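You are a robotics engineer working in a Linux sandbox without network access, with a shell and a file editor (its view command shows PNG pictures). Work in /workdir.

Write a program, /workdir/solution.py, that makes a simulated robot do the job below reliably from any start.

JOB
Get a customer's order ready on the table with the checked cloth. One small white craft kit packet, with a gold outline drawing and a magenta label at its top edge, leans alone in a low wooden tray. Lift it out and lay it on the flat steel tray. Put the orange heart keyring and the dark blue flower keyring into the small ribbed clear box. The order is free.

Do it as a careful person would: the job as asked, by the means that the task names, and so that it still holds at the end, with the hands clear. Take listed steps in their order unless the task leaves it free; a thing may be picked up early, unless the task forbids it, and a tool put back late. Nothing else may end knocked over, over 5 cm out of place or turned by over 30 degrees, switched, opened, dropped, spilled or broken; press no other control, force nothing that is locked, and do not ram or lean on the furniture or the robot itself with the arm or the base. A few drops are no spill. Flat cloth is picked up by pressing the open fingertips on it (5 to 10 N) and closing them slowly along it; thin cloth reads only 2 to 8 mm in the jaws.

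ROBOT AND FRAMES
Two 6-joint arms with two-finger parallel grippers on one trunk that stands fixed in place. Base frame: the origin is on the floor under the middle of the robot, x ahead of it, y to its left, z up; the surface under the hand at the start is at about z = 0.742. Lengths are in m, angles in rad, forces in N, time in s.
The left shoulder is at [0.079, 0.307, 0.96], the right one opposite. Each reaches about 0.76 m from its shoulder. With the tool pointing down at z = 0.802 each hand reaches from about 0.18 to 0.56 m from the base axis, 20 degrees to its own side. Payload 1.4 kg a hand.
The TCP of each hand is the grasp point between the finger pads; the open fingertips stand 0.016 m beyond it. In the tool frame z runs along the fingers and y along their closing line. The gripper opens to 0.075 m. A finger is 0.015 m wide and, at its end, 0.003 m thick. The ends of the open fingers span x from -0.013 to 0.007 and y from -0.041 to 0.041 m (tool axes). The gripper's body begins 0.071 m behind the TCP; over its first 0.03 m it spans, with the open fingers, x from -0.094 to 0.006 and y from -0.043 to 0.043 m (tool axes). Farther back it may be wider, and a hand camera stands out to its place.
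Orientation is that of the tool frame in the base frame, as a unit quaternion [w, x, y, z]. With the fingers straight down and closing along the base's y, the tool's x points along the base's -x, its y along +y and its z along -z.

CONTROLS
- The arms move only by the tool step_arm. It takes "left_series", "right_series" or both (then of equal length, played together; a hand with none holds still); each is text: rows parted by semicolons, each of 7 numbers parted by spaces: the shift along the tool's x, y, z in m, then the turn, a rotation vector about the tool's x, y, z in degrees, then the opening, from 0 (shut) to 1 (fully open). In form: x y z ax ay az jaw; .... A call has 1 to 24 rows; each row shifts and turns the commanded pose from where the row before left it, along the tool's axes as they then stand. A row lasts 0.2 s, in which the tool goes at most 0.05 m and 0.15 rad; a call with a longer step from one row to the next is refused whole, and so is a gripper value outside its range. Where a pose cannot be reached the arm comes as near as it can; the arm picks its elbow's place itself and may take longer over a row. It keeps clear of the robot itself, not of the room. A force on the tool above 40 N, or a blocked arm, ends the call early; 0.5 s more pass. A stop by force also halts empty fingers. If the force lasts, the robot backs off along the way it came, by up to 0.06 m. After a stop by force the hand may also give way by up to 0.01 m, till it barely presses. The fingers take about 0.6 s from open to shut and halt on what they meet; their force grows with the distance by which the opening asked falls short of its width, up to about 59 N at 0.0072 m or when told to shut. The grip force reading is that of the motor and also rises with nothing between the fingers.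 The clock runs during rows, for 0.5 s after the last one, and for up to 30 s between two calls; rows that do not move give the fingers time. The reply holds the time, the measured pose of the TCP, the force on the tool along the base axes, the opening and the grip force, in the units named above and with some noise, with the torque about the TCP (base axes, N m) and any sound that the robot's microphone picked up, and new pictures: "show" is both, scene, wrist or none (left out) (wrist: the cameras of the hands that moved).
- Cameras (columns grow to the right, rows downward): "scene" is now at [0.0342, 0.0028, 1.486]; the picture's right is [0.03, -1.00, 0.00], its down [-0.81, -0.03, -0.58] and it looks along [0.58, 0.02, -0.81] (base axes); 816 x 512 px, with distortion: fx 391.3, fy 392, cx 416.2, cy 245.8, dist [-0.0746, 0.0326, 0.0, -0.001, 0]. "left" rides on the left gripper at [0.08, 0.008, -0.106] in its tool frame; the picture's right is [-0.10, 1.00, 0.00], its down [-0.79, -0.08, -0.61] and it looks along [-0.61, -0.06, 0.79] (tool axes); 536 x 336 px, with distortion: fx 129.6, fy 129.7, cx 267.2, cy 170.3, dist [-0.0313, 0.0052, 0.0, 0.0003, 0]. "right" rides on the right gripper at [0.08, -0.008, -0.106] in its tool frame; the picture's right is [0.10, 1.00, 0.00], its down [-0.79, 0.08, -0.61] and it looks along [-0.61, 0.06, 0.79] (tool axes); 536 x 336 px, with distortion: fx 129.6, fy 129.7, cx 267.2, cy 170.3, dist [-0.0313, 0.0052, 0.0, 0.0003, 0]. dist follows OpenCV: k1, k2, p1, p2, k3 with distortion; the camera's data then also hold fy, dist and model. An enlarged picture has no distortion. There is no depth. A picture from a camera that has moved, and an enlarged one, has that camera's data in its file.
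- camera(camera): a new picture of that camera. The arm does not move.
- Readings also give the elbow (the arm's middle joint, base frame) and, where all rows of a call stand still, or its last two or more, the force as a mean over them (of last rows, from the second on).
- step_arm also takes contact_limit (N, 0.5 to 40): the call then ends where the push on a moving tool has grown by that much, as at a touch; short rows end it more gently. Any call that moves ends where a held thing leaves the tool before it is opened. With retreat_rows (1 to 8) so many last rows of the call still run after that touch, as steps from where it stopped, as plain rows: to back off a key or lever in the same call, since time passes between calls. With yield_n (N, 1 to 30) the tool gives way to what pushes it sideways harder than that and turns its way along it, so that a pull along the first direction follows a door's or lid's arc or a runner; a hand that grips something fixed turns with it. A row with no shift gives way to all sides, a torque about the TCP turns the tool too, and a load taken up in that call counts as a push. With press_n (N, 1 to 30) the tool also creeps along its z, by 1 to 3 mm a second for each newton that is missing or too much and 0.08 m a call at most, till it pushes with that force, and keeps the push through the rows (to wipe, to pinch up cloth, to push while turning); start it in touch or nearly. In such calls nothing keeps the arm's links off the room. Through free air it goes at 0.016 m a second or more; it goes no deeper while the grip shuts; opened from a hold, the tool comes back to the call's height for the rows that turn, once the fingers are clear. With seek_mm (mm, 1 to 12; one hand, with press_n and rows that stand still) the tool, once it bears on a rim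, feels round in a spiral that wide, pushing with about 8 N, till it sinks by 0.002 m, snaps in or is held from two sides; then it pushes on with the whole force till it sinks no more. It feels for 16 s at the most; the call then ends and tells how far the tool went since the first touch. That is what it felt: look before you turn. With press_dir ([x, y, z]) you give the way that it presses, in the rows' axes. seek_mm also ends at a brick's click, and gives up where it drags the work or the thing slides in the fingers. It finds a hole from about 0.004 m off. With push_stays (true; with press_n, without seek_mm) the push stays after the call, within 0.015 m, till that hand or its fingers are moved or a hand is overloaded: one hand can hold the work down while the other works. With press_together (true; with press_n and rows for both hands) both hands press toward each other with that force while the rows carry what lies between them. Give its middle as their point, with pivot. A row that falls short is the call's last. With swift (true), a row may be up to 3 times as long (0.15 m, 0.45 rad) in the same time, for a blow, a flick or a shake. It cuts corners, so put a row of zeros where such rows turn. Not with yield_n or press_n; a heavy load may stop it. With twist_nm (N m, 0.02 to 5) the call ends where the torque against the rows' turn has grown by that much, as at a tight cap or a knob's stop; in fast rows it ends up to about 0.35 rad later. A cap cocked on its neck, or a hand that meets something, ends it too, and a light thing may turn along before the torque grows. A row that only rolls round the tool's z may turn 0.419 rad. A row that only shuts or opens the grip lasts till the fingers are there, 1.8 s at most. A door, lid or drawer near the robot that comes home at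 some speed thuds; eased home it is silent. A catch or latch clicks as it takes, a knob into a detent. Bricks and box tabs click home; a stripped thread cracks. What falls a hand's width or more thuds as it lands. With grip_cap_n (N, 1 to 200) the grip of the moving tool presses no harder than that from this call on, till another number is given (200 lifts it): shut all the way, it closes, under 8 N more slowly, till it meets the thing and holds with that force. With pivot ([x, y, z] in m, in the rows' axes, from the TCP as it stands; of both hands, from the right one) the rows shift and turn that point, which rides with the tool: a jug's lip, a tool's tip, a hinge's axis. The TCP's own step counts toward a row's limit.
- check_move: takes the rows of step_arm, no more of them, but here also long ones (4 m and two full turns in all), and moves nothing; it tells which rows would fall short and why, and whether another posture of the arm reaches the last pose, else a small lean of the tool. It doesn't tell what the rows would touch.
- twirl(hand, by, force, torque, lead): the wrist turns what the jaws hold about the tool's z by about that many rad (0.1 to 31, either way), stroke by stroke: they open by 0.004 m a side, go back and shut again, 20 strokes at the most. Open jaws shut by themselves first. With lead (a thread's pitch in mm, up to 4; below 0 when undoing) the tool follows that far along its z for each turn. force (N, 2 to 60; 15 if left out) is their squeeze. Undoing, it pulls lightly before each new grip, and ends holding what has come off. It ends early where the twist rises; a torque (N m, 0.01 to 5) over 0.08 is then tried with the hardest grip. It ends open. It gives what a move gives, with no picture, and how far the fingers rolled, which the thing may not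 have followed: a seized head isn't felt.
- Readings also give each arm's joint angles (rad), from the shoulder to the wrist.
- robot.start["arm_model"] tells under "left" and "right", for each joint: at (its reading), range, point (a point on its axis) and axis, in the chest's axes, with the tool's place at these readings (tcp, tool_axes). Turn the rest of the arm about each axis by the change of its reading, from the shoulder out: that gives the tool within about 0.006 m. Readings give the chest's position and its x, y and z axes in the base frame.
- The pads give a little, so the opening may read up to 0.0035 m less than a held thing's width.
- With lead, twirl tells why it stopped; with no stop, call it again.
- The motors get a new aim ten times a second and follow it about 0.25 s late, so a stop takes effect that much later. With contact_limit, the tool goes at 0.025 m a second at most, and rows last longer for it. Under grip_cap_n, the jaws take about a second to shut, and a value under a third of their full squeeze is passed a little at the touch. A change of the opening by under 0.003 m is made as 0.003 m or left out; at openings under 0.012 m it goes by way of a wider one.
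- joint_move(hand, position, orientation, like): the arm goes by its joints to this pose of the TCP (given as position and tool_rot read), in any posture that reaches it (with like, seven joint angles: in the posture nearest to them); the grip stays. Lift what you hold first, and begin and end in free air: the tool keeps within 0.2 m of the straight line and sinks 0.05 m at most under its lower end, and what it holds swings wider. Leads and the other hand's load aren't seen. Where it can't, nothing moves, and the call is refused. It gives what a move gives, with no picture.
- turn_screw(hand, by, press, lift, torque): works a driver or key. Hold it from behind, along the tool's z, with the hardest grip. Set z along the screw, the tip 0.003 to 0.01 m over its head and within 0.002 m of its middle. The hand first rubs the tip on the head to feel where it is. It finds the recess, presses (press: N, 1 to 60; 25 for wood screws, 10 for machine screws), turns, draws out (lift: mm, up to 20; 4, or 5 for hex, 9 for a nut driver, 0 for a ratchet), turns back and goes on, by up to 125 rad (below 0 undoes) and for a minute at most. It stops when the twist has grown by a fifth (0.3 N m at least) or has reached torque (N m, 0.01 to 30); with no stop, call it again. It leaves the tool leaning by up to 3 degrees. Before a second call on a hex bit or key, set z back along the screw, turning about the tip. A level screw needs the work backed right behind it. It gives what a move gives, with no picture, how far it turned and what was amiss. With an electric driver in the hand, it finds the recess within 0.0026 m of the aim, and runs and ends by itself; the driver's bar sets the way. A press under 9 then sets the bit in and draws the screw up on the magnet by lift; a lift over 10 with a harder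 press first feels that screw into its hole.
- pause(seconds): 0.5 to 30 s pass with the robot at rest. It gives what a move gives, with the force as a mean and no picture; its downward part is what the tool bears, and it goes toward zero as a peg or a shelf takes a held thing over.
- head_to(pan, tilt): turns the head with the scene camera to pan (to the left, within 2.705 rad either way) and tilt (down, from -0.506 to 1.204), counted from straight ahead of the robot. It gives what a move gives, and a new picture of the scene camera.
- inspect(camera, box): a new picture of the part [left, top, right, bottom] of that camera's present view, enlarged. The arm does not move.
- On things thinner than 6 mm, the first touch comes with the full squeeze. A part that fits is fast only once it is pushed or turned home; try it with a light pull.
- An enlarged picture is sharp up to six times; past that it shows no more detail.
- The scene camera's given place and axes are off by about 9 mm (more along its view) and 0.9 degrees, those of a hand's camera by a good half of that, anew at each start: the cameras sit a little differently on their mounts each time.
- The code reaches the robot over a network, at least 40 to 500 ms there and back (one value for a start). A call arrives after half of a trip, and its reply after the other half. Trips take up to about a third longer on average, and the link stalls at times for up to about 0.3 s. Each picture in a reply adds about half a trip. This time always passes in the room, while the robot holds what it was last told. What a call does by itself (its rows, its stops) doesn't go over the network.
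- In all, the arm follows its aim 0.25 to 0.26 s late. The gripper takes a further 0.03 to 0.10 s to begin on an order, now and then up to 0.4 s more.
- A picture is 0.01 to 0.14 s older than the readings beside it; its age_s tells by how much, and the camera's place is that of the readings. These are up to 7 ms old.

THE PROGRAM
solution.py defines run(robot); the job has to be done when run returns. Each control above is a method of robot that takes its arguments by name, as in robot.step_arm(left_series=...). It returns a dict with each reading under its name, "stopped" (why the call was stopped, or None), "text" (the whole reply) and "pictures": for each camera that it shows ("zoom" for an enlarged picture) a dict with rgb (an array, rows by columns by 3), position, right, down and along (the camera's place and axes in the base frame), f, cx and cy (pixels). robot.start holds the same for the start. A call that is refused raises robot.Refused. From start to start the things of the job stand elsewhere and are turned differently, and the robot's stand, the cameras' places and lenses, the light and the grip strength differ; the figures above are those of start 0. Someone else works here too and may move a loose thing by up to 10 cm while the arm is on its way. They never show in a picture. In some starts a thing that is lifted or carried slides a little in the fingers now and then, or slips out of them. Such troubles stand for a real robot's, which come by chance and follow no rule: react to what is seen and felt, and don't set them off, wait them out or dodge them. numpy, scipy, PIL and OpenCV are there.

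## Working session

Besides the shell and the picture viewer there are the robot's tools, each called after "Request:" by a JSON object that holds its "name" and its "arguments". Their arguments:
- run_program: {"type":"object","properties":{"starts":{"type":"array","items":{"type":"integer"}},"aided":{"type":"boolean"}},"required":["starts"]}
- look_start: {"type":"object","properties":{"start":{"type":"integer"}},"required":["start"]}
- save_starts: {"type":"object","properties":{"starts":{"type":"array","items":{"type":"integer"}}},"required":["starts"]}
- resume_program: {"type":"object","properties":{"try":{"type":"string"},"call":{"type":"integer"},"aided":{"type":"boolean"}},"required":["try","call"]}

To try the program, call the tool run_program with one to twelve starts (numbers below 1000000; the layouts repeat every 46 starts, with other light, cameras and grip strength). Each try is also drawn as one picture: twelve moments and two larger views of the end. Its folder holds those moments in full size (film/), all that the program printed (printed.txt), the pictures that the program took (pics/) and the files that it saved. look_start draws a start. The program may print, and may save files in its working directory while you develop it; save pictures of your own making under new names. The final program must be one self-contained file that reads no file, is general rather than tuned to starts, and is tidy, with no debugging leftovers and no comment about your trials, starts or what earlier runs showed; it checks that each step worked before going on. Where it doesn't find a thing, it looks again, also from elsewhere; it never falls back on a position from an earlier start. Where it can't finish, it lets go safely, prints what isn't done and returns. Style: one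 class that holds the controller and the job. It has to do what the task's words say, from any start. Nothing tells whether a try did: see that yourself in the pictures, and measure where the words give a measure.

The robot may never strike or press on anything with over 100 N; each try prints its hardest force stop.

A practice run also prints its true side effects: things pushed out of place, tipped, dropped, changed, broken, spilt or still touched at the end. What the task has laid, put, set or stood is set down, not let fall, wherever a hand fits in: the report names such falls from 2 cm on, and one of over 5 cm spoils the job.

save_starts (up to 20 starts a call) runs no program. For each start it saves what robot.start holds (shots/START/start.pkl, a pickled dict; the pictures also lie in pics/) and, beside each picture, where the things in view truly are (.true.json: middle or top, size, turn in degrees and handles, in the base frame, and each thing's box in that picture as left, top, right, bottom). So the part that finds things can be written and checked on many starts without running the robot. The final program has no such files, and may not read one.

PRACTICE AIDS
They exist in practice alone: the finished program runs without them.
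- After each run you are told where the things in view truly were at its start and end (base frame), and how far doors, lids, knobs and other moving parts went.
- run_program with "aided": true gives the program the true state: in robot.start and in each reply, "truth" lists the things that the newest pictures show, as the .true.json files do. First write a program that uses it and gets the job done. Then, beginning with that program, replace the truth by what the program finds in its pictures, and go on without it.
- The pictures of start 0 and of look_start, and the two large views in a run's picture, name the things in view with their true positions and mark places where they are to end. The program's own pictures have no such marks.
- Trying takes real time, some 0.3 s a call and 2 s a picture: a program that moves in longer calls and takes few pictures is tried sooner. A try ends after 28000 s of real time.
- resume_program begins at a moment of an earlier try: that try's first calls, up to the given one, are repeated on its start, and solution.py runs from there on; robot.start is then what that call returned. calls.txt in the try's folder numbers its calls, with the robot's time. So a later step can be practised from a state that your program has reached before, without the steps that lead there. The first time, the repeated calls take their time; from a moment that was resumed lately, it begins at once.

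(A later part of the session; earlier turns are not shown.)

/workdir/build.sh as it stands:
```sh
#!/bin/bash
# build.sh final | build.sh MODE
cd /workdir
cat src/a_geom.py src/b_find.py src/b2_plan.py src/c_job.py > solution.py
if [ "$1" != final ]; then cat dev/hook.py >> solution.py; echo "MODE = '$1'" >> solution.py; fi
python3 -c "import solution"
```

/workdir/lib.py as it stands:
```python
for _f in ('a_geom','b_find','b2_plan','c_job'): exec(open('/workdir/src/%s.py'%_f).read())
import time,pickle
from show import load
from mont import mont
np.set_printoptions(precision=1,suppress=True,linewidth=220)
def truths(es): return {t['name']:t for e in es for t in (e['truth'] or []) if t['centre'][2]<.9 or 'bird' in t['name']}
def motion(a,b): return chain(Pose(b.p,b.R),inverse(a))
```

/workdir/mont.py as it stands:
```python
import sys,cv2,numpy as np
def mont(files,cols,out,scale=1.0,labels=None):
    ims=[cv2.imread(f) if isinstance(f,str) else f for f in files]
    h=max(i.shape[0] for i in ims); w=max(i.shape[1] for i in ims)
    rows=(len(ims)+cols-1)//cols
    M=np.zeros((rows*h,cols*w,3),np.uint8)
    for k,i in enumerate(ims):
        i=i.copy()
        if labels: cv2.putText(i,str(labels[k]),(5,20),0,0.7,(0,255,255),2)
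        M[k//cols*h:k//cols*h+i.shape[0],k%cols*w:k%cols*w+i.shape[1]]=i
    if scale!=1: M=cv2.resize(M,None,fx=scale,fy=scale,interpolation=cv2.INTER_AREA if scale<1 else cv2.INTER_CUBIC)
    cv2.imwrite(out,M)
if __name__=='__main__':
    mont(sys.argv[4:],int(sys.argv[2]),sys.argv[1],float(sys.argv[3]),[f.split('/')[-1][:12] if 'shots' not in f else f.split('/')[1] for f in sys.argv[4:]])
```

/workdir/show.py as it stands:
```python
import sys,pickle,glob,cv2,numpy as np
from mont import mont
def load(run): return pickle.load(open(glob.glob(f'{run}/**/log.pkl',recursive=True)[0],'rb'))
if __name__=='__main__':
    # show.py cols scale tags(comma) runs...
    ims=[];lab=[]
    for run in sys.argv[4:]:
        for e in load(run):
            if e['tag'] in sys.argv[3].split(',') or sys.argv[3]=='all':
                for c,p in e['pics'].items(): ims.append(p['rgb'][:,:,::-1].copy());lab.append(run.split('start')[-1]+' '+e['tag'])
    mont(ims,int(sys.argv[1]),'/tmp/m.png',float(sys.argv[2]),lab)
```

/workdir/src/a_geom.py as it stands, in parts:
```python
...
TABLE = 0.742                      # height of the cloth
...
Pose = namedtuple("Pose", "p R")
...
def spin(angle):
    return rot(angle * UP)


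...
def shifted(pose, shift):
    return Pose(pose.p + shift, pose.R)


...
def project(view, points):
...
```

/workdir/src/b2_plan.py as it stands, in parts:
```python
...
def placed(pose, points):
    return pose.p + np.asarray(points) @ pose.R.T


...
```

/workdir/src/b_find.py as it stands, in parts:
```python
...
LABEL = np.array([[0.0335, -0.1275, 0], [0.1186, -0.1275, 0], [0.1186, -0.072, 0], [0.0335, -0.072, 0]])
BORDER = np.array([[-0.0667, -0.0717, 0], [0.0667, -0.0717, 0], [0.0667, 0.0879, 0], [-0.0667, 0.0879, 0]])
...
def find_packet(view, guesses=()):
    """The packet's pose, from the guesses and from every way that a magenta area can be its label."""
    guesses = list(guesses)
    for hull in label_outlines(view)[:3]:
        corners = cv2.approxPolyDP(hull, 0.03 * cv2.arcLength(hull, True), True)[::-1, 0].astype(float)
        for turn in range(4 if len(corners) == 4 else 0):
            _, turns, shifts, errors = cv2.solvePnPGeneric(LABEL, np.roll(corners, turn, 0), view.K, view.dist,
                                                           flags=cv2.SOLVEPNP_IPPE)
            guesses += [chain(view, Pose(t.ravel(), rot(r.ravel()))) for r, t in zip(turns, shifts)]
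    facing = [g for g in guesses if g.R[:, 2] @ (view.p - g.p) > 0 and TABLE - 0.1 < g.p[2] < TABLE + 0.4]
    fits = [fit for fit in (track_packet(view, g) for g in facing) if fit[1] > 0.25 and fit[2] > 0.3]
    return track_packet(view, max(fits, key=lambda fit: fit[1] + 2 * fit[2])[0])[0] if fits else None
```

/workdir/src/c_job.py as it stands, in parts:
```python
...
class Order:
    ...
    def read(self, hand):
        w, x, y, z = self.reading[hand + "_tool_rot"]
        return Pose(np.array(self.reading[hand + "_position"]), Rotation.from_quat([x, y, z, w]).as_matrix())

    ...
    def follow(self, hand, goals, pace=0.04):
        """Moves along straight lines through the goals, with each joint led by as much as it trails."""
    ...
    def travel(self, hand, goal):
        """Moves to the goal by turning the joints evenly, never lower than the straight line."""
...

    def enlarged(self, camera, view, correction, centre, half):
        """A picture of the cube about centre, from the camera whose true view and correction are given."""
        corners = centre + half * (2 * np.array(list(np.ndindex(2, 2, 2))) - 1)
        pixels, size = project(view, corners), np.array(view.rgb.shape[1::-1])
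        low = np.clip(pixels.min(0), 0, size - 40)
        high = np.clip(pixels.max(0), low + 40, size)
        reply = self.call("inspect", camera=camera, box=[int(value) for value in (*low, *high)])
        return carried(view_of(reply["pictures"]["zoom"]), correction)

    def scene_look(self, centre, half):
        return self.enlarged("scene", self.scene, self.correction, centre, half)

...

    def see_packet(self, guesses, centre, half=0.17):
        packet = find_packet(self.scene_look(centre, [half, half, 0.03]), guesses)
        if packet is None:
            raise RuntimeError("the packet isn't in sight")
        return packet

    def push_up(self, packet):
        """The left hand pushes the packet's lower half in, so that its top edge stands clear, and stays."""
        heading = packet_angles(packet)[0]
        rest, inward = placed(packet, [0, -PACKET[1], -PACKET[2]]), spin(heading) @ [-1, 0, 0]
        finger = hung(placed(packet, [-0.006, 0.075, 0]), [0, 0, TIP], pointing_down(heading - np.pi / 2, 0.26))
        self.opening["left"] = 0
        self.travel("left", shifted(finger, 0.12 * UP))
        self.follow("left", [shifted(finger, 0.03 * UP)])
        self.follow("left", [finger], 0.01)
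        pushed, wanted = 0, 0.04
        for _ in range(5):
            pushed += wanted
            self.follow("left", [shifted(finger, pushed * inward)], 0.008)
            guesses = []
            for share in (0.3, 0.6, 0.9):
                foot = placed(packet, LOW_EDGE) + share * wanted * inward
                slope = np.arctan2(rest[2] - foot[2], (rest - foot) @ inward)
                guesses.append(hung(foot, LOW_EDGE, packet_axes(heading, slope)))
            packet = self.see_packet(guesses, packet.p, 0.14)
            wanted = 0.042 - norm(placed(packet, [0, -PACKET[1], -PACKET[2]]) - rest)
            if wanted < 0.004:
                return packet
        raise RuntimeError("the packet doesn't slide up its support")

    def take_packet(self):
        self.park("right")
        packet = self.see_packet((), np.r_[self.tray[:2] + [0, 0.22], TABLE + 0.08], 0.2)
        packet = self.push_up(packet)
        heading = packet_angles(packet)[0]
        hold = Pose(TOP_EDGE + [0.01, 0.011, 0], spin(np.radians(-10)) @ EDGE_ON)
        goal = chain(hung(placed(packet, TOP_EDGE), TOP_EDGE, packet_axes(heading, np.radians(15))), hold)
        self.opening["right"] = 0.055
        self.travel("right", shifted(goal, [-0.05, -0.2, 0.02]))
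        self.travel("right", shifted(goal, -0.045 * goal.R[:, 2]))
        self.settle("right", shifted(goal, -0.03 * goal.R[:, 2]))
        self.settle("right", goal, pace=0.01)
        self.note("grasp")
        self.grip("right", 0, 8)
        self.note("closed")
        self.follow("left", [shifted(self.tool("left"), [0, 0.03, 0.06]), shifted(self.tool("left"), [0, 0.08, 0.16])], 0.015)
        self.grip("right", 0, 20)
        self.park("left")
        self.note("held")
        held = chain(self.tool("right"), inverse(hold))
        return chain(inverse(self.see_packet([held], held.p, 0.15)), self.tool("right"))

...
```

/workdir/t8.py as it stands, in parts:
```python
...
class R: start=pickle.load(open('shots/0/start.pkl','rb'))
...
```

```bash
cd /workdir && cat $(find runs/009_start0 -name log.txt) | cut -c1-220
```

```text
1 3s follow<travel<park r [ 197.8 -522.6  980.5] F [ 3. -3.  1.] open 75.0 0N  
   find_tray [510.  -0.   0.]
5 11s follow<travel<calibrate r [ 477.1 -328.5  930.2] F [1. 0. 2.] open 75.0 0N  
6 14s follow<travel<calibrate r [444.6 -64.5 902.4] F [-1. -2.  3.] open 75.0 0N  
8 18s follow<travel<calibrate r [ 470.  -123.3  920. ] F [1. 0. 1.] open 75.0 0N  
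10 20s follow<travel<calibrate r [ 467.9 -201.5  899.9] F [-1. -2.  3.] open 75.0 0N  
12 26s follow<travel<calibrate r [ 435.1 -215.4  875.9] F [-5. -1. -0.] open 75.0 0N  
13 27s follow<travel<calibrate r [ 429.4 -219.3  871.5] F [-3.  0. -0.] open 75.0 0N  
15 29s follow<travel<calibrate r [ 467.6 -278.8  881.4] F [5. 1. 0.] open 75.0 0N  
17 33s follow<travel<calibrate r [ 468.2 -282.2  879.2] F [ 5.  1. -0.] open 75.0 0N  
19 35s follow<travel<calibrate r [ 428.5 -220.7  869.8] F [-1. -0. -0.] open 75.0 0N  
   fit_errors n7 dq [ 0.4 -0.4  0.4 -4.   1.7 -2.8] base [-8.1  6.   2.2] cam [-0.3 -0.6 -0.1] [ 7.9  1.  -0.1] res [0.9 0.8 0.4] last [-0.1 -0.8  0.1]
21 41s follow<travel<park r [ 222.  -510.3  969.5] F [ 3. -2.  1.] open 75.0 0N  
22 42s follow<travel<park r [ 196.5 -516.4  977.1] F [ 2. -2. -0.] open 75.0 0N  
   find_box [ 414.  -338.   -34.4]
   find_charm heart[ 361.4 -196.1  332.3]
   find_charm flower[ 536.  -189.7   25.2]
24 48s follow<travel<pick_charm r [ 358.5 -197.2  831.3] F [-3. -1.  1.] open 60.0 0N  
   fit_errors n8 dq [ 0.4 -0.4  0.3 -3.9  1.7 -2.7] base [-8.3  5.5  2.4] cam [-0.3 -0.6 -0.1] [7.6 1.1 0. ] res [0.7 1.4 0.7] last [ 0.1 -0.1  0.2]
   find_charm heart[ 362.1 -196.   334.6]
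27 49s follow<settle<pick_charm r [ 359.6 -197.1  771.4] F [-4. -0.  2.] open 60.0 0N  
28 50s follow<settle<pick_charm r [ 360.5 -195.9  772.5] F [-3. -3.  0.] open 60.0 0N  
29 51s follow<settle<pick_charm r [ 363.1 -195.5  773.2] F [ 2.  2. -1.] open 60.0 0N  
   settled [ 1.1  0.4 -0.3] [ 0.  -0.2 -0.2] q [ 20.  24. 129.  15. 104.  47.]
30 52s follow<settle<pick_charm r [ 360.5 -197.   759.3] F [0. 1. 4.] open 60.0 0N  
   settled [-1.5 -1.   1.8] [-0.2 -0.1 -0. ] q [ 20.  26. 130.  12. 104.  46.]
31 55s grip<pick_charm<stow r [ 360.  -198.6  759.2] F [-1.  0.  4.] open 43.0 16N  
32 56s follow<rise<stow r [ 358.3 -196.6  838.9] F [ 1.  0. -3.] open 43.0 17N  
33 58s follow<travel<stow r [ 412.4 -336.2  848.6] F [-9.  2. -0.] open 43.0 16N  
   fit_errors n9 dq [ 0.6 -0.1  0.1 -4.2  1.8 -2.6] base [-8.9  3.8  3.3] cam [-0.3 -0.5 -0.1] [7.5 1.3 0. ] res [1.1 1.5 0.6] last [ 0.4 -0.1 -0.3]
   find_box [ 414.  -339.   -34.4]
36 60s follow<settle<stow r [ 412.3 -339.1  828.3] F [1. 0. 2.] open 43.0 16N  
37 61s follow<settle<stow r [ 411.1 -337.7  828.1] F [ 7. -1. -1.] open 43.0 16N  
38 62s follow<settle<stow r [ 411.3 -337.9  828.5] F [ 2.  1. -3.] open 43.0 17N  
39 63s follow<settle<stow r [ 412.2 -337.9  831.7] F [-5.  0. -1.] open 43.0 16N  
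   settled [ 0.1 -0.2  1.5] [-0.1  0.1  0.1] q [-10.  34.  95.  53.  89.  28.]
40 64s follow<settle<stow r [ 411.6 -337.3  780.6] F [-0. -0.  1.] open 43.0 16N  
   settled [-0.5  0.3  0.5] [-0.  0.  0.] q [-10.  40.  99.  44.  89.  28.]
41 66s grip<stow r [ 411.7 -337.4  780.4] F [ 1. -0.  2.] open 51.0 0N  
42 67s follow<stow r [ 410.9 -337.5  858.7] F [-1. -0. -2.] open 51.0 0N  
   fit_errors n10 dq [ 0.5 -0.   0.1 -4.2  1.7 -2.7] base [-9.3  4.2  3.3] cam [-0.3 -0.5 -0.1] [7.5 1.3 0.2] res [0.9 1.6 0.8] last [ 0.1 -0.1 -0.3]
45 69s follow<rise<park r [ 410.6 -337.2  873.1] F [ 0. -1. -2.] open 51.0 0N  
46 71s follow<travel<park r [ 200.8 -519.8  978.6] F [ 4. -4.  2.] open 51.0 0N  
   find_box [ 413.  -339.   -34.4]
   find_charm None
   find_charm flower[ 536.1 -189.8   25.2]
48 78s follow<travel<pick_charm r [ 538.2 -193.3  833.9] F [4. 0. 0.] open 54.1 0N  
   fit_errors n11 dq [ 0.4  0.1 -0.1 -4.   1.7 -2.7] base [-10.    4.8   3.3] cam [-0.3 -0.6 -0.1] [ 8.   1.2 -0.1] res [1.5 1.3 0.7] last [-0.2 -0.3 -0. ]
   find_charm flower[ 537.  -191.2   25.2]
51 80s follow<settle<pick_charm r [ 537.8 -192.7  773.9] F [-1. -2.  3.] open 54.1 0N  
   settled [ 0.3 -0.1  0.5] [-0.   0.1  0.2] q [ 11.  51.  80.  32.  83. -10.]
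52 81s follow<settle<pick_charm r [ 536.4 -191.8  758.9] F [-2. -2.  4.] open 54.1 0N  
   settled [-1.2  0.8  1.5] [-0.   0.1  0.2] q [ 11.  53.  81.  29.  83. -10.]
53 85s grip<pick_charm<stow r [ 536.7 -191.3  759. ] F [-4. -2.  3.] open 0.0 45N  
the fingers missed the dark blue flower keyring
54 86s grip r [ 539.7 -193.7  760.4] F [-1.  0.  1.] open 60.2 0N  
55 88s follow<rise<park r [ 536.2 -190.6  868.5] F [-2.  0. -4.] open 60.2 0N  
56 92s follow<travel<park r [ 201.3 -519.4  978.8] F [ 5. -5.  1.] open 60.2 0N  
   find_box [ 414.  -338.   -34.4]
   find_charm None
   find_charm flower[ 587.4 -257.9    6.9]
58 100s follow<travel<pick_charm r [ 587.6 -259.6  835.5] F [ 5. -0.  1.] open 53.4 0N  
   fit_errors n12 dq [ 0.2  0.2  0.2 -4.3  1.6 -2.8] base [-9.3  5.9  4.3] cam [-0.3 -0.6 -0.1] [ 7.6  0.8 -0.3] res [1.2 1.7 1.3] last [ 0.2 -0.4 -0.3]
   find_charm flower[ 588.  -257.8    9.2]
61 102s follow<settle<pick_charm r [ 588.5 -258.7  768. ] F [-11.  -0.   2.] open 53.4 0N  
62 103s follow<settle<pick_charm r [ 585.3 -261.2  766.7] F [10.  0. -2.] open 53.4 0N  
63 104s follow<settle<pick_charm r [ 586.7 -258.4  771.4] F [12. -1. -3.] open 53.4 0N  
64 105s follow<settle<pick_charm r [ 588.1 -260.4  774.2] F [ 0. -0. -0.] open 53.4 0N  
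   settled [-0.1 -1.   0.8] [ 0.2 -0.3 -0. ] q [ 3. 60. 62. 40. 86. -3.]
65 106s follow<settle<pick_charm r [ 588.3 -258.5  759.3] F [-2.  0.  2.] open 53.4 0N  
   settled [0.1 0.8 1.9] [-0.1 -0.5  0.1] q [ 3. 62. 63. 37. 86. -3.]
66 108s grip<pick_charm<stow r [ 588.9 -258.6  758.6] F [-2. -1.  2.] open 39.3 18N  
67 109s follow<rise<stow r [ 588.7 -257.6  839.4] F [ 6. -1. -1.] open 39.3 17N  
68 112s follow<travel<stow r [ 409.  -335.6  841.9] F [ 6.  0. -1.] open 39.3 17N  
   fit_errors n13 dq [ 0.4 -0.1  0.2 -4.2  1.6 -2.8] base [-8.8  5.6  3.5] cam [-0.3 -0.5 -0.1] [ 8.   1.2 -0.2] res [1.3 1.4 1.1] last [-0.   0.3 -0.1]
   find_box [ 414.  -339.   -35.5]
71 114s follow<settle<stow r [ 409.1 -338.3  821.1] F [-2.  0.  1.] open 39.3 17N  
72 114s follow<settle<stow r [ 408.1 -337.2  820.5] F [ 7. -0. -1.] open 39.3 17N  
73 115s follow<settle<stow r [ 408.4 -335.1  823.5] F [ 3.  0. -2.] open 39.3 17N  
   settled [-1.   0.6 -0.1] [-0.2  0.1  0.4] q [ -7.  27. 108.  39.  94.  30.]
74 117s follow<settle<stow r [ 407.9 -334.5  774. ] F [-1. -1.  3.] open 39.3 18N  
   settled [-1.5  1.2  0.4] [-0.2  0.1  0.2] q [ -7.  33. 112.  29.  94.  31.]
75 118s grip<stow r [ 407.7 -334.5  772.6] F [ 0. -0.  2.] open 47.3 0N  
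76 120s follow<stow r [ 410.4 -335.2  852.4] F [ 0.  0. -3.] open 47.3 0N  
   fit_errors n14 dq [ 0.4 -0.   0.2 -4.2  1.7 -2.7] base [-8.9  5.3  3.4] cam [-0.3 -0.6 -0.1] [ 7.9  1.2 -0.3] res [1.  1.5 1.1] last [ 0.2  0.2 -0. ]
79 122s follow<rise<park r [ 412.2 -336.4  873.2] F [ 0.  1. -2.] open 47.3 0N  
80 124s follow<travel<park r [ 199.7 -518.6  981.6] F [ 1. -0. -1.] open 47.3 0N  
   find_packet [538.  216.8 826.1] [89.4 37.2] [100.  93.]
82 128s follow<travel<push_up l [520.1 278.1 921.1] F [-9.  0. -3.] open 0.0 46N  
83 129s follow<push_up<take_packet l [521.9 278.1 828.9] F [ 0. -0.  2.] open 0.0 45N  
84 130s follow<push_up<take_packet l [519.1 279.2 806.7] F [-9.  1.  6.] open 0.0 45N  
85 132s follow<push_up<take_packet l [522.3 247.7 799.3] F [-3.  2.  5.] open 0.0 46N  
   find_packet [519.5 175.6 864. ] [93.1 44.1] [52. 62.]
Traceback (most recent call last):
  File "solution.py", line 1014, in run
    try: _run(robot)
         ~~~~^^^^^^^
  File "solution.py", line 961, in run
    Order(robot).fulfil()
    ~~~~~~~~~~~~~~~~~~~^^
  File "solution.py", line 957, in fulfil
    self.lay_packet(self.take_packet())
                    ~~~~~~~~~~~~~~~~^^
  File "solution.py", line 897, in take_packet
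    self.travel("right", shifted(goal, [-0.05, -0.2, 0.02]))
    ~~~~~~~~~~~^^^^^^^^^^^^^^^^^^^^^^^^^^^^^^^^^^^^^^^^^^^^^
  File "solution.py", line 699, in travel
    raise RuntimeError(f"the {hand} hand can't reach that far")
RuntimeError: the right hand can't reach that far
```

```bash
cd /workdir && python3 show.py 2 1.0 see_packet,stow runs/009_start0
```

```text
(no output)
```

View /tmp/m.png

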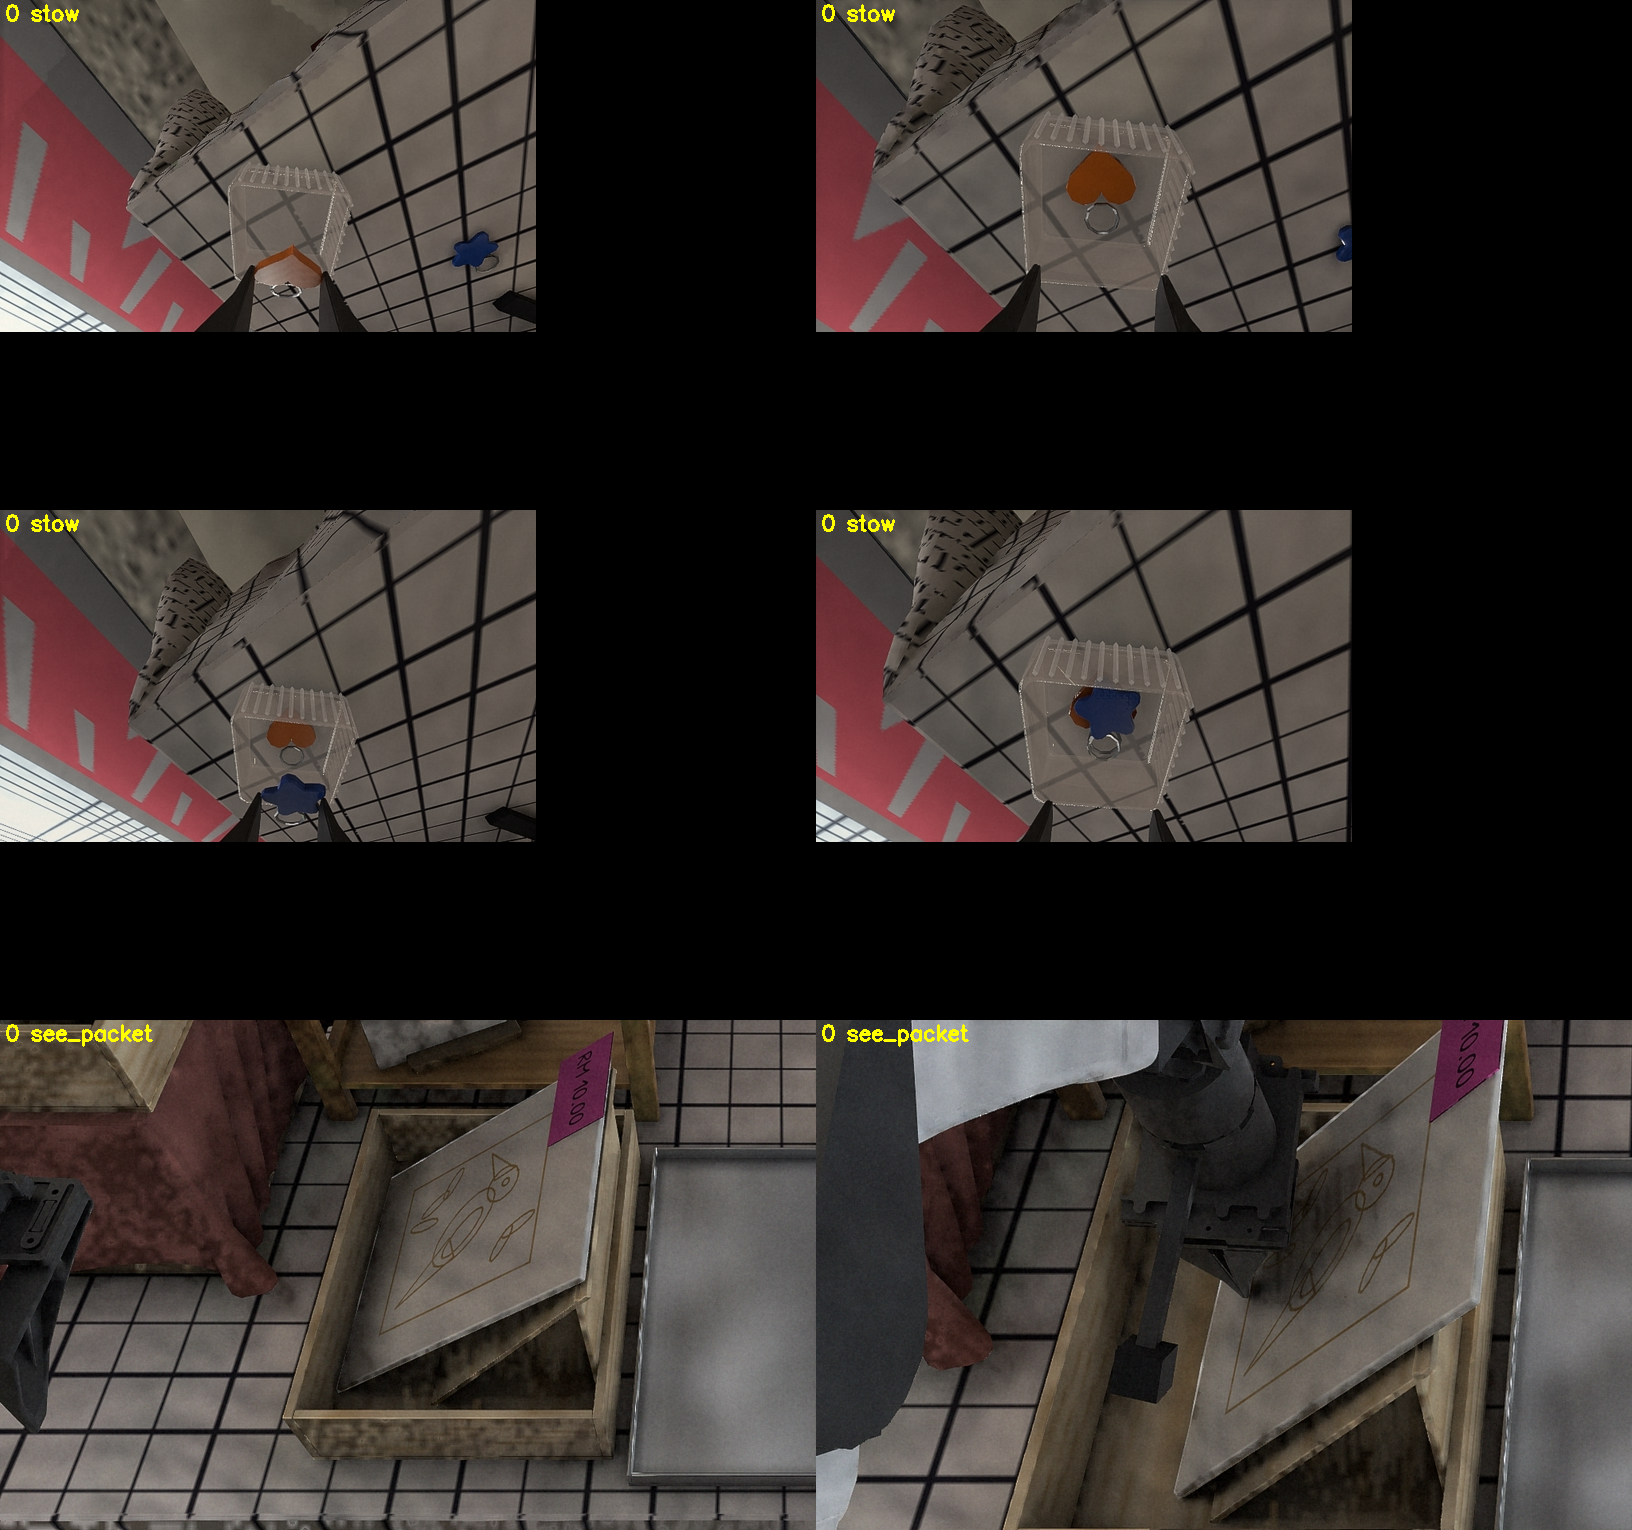

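```bash
cd /workdir && python3 - <<'EOF'
s=open('src/c_job.py').read()
def rep(a,b,n=1):
    global s
    assert s.count(a)>=1,a
    s=s.replace(a,b)
rep('''    def enlarged(self, camera, view, correction, centre, half):
        """A picture of the cube about centre, from the camera whose true view and correction are given."""
        corners = centre + half * (2 * np.array(list(np.ndindex(2, 2, 2))) - 1)
        pixels, size = project(view, corners), np.array(view.rgb.shape[1::-1])
''','''    def enlarged(self, camera, view, correction, centres, half):
        """A picture of the cubes about the centres, from the camera whose true view and correction are given."""
        corners = np.reshape(centres, (-1, 1, 3)) + half * (2 * np.array(list(np.ndindex(2, 2, 2))) - 1)
        pixels, size = project(view, corners.reshape(-1, 3)), np.array(view.rgb.shape[1::-1])
''')
rep('''    def see_packet(self, guesses, centre, half=0.17):
        packet = find_packet(self.scene_look(centre, [half, half, 0.03]), guesses)
''','''    def see_packet(self, guesses):
        if guesses:
            view = self.scene_look([placed(guess, np.r_[LABEL, BORDER]) for guess in guesses], 0.025)
        else:
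            view = self.scene_look(np.r_[self.tray[:2] + [0, 0.22], TABLE + 0.08], [0.2, 0.2, 0.03])
        packet = find_packet(view, guesses)
''')
rep("self.see_packet(guesses, packet.p, 0.14)","self.see_packet(guesses)")
rep("self.see_packet((), np.r_[self.tray[:2] + [0, 0.22], TABLE + 0.08], 0.2)","self.see_packet([])")
rep("self.see_packet([held], held.p, 0.15)","self.see_packet([held])")
rep('''        self.travel("right", shifted(goal, [-0.05, -0.2, 0.02]))
        self.travel("right", shifted(goal, -0.045 * goal.R[:, 2]))
''','''        self.travel("right", Pose(goal.p + [-0.08, -0.18, 0.02], spin(-0.6) @ goal.R))
        self.follow("right", [shifted(goal, -0.05 * goal.R[:, 2])])
''')
open('src/c_job.py','w').write(s)
s=open('src/b_find.py').read()
rep("if fit[1] > 0.25 and fit[2] > 0.3]","if fit[1] > 0.4 and fit[2] > 0.4]")
open('src/b_find.py','w').write(s)
EOF
./build.sh p
cat > lg.sh <<'EOF'
#!/bin/bash
# lg.sh run [from-pattern]
f=$(find /workdir/runs/$1 -name log.txt)
if [ -n "$2" ]; then sed -n "/$2/,\$p" $f | cut -c1-190; else cut -c1-190 $f; fi
EOF
chmod +x lg.sh
```

```text
(no output)
```

Request:
{"name": "run_program", "arguments": {"starts": [0], "aided": true}}

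```text
start 0: the program ran to its end; ended at 118 s after 78 calls; force stops 0; side effects: none; picture: runs/010_start0/film.png
truly, at the start (base frame, m): bird small batik kit middle [0.529, 0.217, 0.827], turned 180.0 degrees; bun tray middle [0.5, 0.0, 0.751], turned 180.0 degrees; heart keyring middle [0.361, -0.199, 0.745], turned -116.0 degrees; ribbed clear box middle [0.405, -0.338, 0.767], turned -125.0 degrees; flower keyring middle [0.538, -0.186, 0.745], turned -65.0 degrees; wooden small kit tray middle [0.51, 0.22, 0.82], turned 180.0 degrees; heart keyring middle [0.688, -0.136, 0.949], turned -141.0 degrees; wooden big kit tray middle [0.685, 0.515, 1.03], turned 180.0 degrees; star keyring middle [0.689, -0.138, 1.169], turned -141.0 degrees; fish large batik kit middle [0.685, 0.477, 1.106], turned 180.0 degrees; butterfly large batik kit middle [0.685, 0.486, 1.104], turned 180.0 degrees; flower large batik kit middle [0.685, 0.469, 1.111], turned 180.0 degrees; turtle large batik kit middle [0.685, 0.46, 1.119], turned 180.0 degrees; star keyring middle [0.735, -0.194, 0.949], turned -141.0 degrees; pegboard stand middle [0.756, -0.205, 1.06], turned 129.0 degrees
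truly, at the end (base frame, m): bird small batik kit middle [0.522, -0.015, 0.764], turned 91.0 degrees; bun tray middle [0.5, 0.0, 0.751], turned 180.0 degrees; heart keyring middle [0.361, -0.199, 0.745], turned -116.0 degrees; ribbed clear box middle [0.405, -0.338, 0.767], turned -125.0 degrees; flower keyring middle [0.538, -0.186, 0.745], turned -65.0 degrees; wooden small kit tray middle [0.51, 0.22, 0.82], turned 180.0 degrees; wooden big kit tray middle [0.685, 0.515, 1.03], turned 180.0 degrees; butterfly large batik kit middle [0.685, 0.486, 1.104], turned 180.0 degrees; fish large batik kit middle [0.685, 0.477, 1.106], turned 180.0 degrees; flower large batik kit middle [0.685, 0.469, 1.111], turned 180.0 degrees; turtle large batik kit middle [0.685, 0.46, 1.119], turned 180.0 degrees
```

```bash
cd /workdir && ./lg.sh 010_start0 find_packet | grep -v "follow<settle" ; python3 - <<'EOF'
from lib import *
L=load('runs/010_start0')
ims=[(e['tag'],e['pics']['zoom']['rgb'][:,:,::-1].copy()) for e in L if 'zoom' in e['pics'] and e['tag'] in('grasp','closed','held','carried','footed','opened','lowered','out','end')]
mont([i for _,i in ims],3,'/tmp/m.png',.55,[t for t,_ in ims])
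EOF
```

```text
   find_packet [537.5 216.3 826.7] [89.4 37.2] [98. 91.]
24 46s follow<travel<push_up l [519.4 275.3 920.3] F [3. 0. 1.] open 0.0 46N  
25 47s follow<push_up<take_packet l [517.1 279.3 827.1] F [-6.  0.  2.] open 0.0 45N  
26 48s follow<push_up<take_packet l [518.3 279.5 807.4] F [-3.  1.  5.] open 0.0 45N  
27 50s follow<push_up<take_packet l [526.9 246.7 802.6] F [-1.  1.  4.] open 0.0 45N  
   find_packet [547.4 180.6 840. ] [89.6 45.2] [94. 79.]
29 52s follow<push_up<take_packet l [520.4 236.  798.1] F [-1.  2.  4.] open 0.0 45N  
   find_packet [545.6 168.9 845.1] [89.5 49.1] [90. 73.]
31 58s follow<travel<take_packet r [ 457.8 -401.1  968.3] F [ 2. -2.  2.] open 55.1 0N  
32 63s follow<travel<take_packet r [463.8 -84.1 955.5] F [2. 1. 2.] open 55.1 0N  
33 65s follow<take_packet r [536.2  50.5 951.8] F [-6. -2.  2.] open 55.1 0N  
   settled [ 1.2 -0.6 -0.7] [ 0.1 -0.1 -0.3] q [  27.   41.   98.  -23.   39. -108.]
   settled [ 0.1  1.  -1. ] [-0. -0.  0.] q [  29.   46.   92.  -22.   41. -106.]
   NOTE grasp [537. 169. 846.] 180.0 49
41 74s grip<take_packet r [546.   95.  933.3] F [-0. -1.  2.] open 20.1 5N  
   NOTE closed [537. 170. 847.] 180.0 49
44 78s follow<take_packet l [518.6 315.2 958.1] F [ 5. -0.  3.] open 0.0 46N  
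45 79s grip<take_packet r [545.4  93.8 924.6] F [0. 0. 0.] open 5.8 17N  
46 82s follow<travel<park l [271.7 470.6 980.2] F [ 1. -2. -1.] open 0.0 45N  
   NOTE held [538. 205. 888.] 179.0 17
   find_packet [547.2 205.  885.5] [88.7 17.1] [100.  97.]
50 88s follow<lay_packet r [379.8   0.5 974.2] F [ 0. -5. -1.] open 5.8 17N  
51 90s follow<lay_packet r [373.4 -14.8 972.7] F [-1. -8.  0.] open 5.8 17N  
   NOTE carried [484. -10. 935.] 92.0 18
   find_packet [487.8 -10.4 938.4] [ 1.3 18.4] [88. 95.]
   settled [ 0.7 -0.1 -2.6] [-0.1  0.4 -0. ] q [ 58.  39. 107.  -0. 146. -44.]
   settled [-1.2 -0.3  0.9] [-0.6 -0.2 -0.4] q [ 58.  42. 108.  -4. 147. -44.]
   NOTE footed [528. -15. 809.] 90.0 21
63 99s follow<lay_packet r [419.  -12.2 857.4] F [-1. -1. -4.] open 19.7 1N  
64 100s follow<lay_packet r [423.7 -12.1 866.9] F [ 0.  0. -3.] open 34.7 1N  
65 102s follow<lay_packet r [427.6 -13.7 877.1] F [ 1.  0. -2.] open 49.6 0N  
   NOTE opened [531. -14. 809.] 90.0 21
68 106s follow<lay_packet r [406.9 -15.1 778.6] F [-2.  0.  3.] open 49.6 0N  
   NOTE lowered [523. -15. 764.] 91.0 0
71 108s follow<lay_packet r [382.6 -11.3 781.8] F [ 3.  2. -2.] open 49.6 0N  
   NOTE out [522. -15. 764.] 91.0 0
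74 110s follow<rise<lay_packet r [379.1 -14.  869.4] F [ 0.  1. -2.] open 49.6 0N  
75 115s follow<travel<park r [ 308.2 -478.7  958.6] F [ 4. -1. -0.] open 49.6 0N  
76 118s follow<travel<park r [ 200.7 -521.2  981.6] F [ 1.  1. -1.] open 49.6 0N  
   NOTE end [522. -15. 764.] 91.0 0
```

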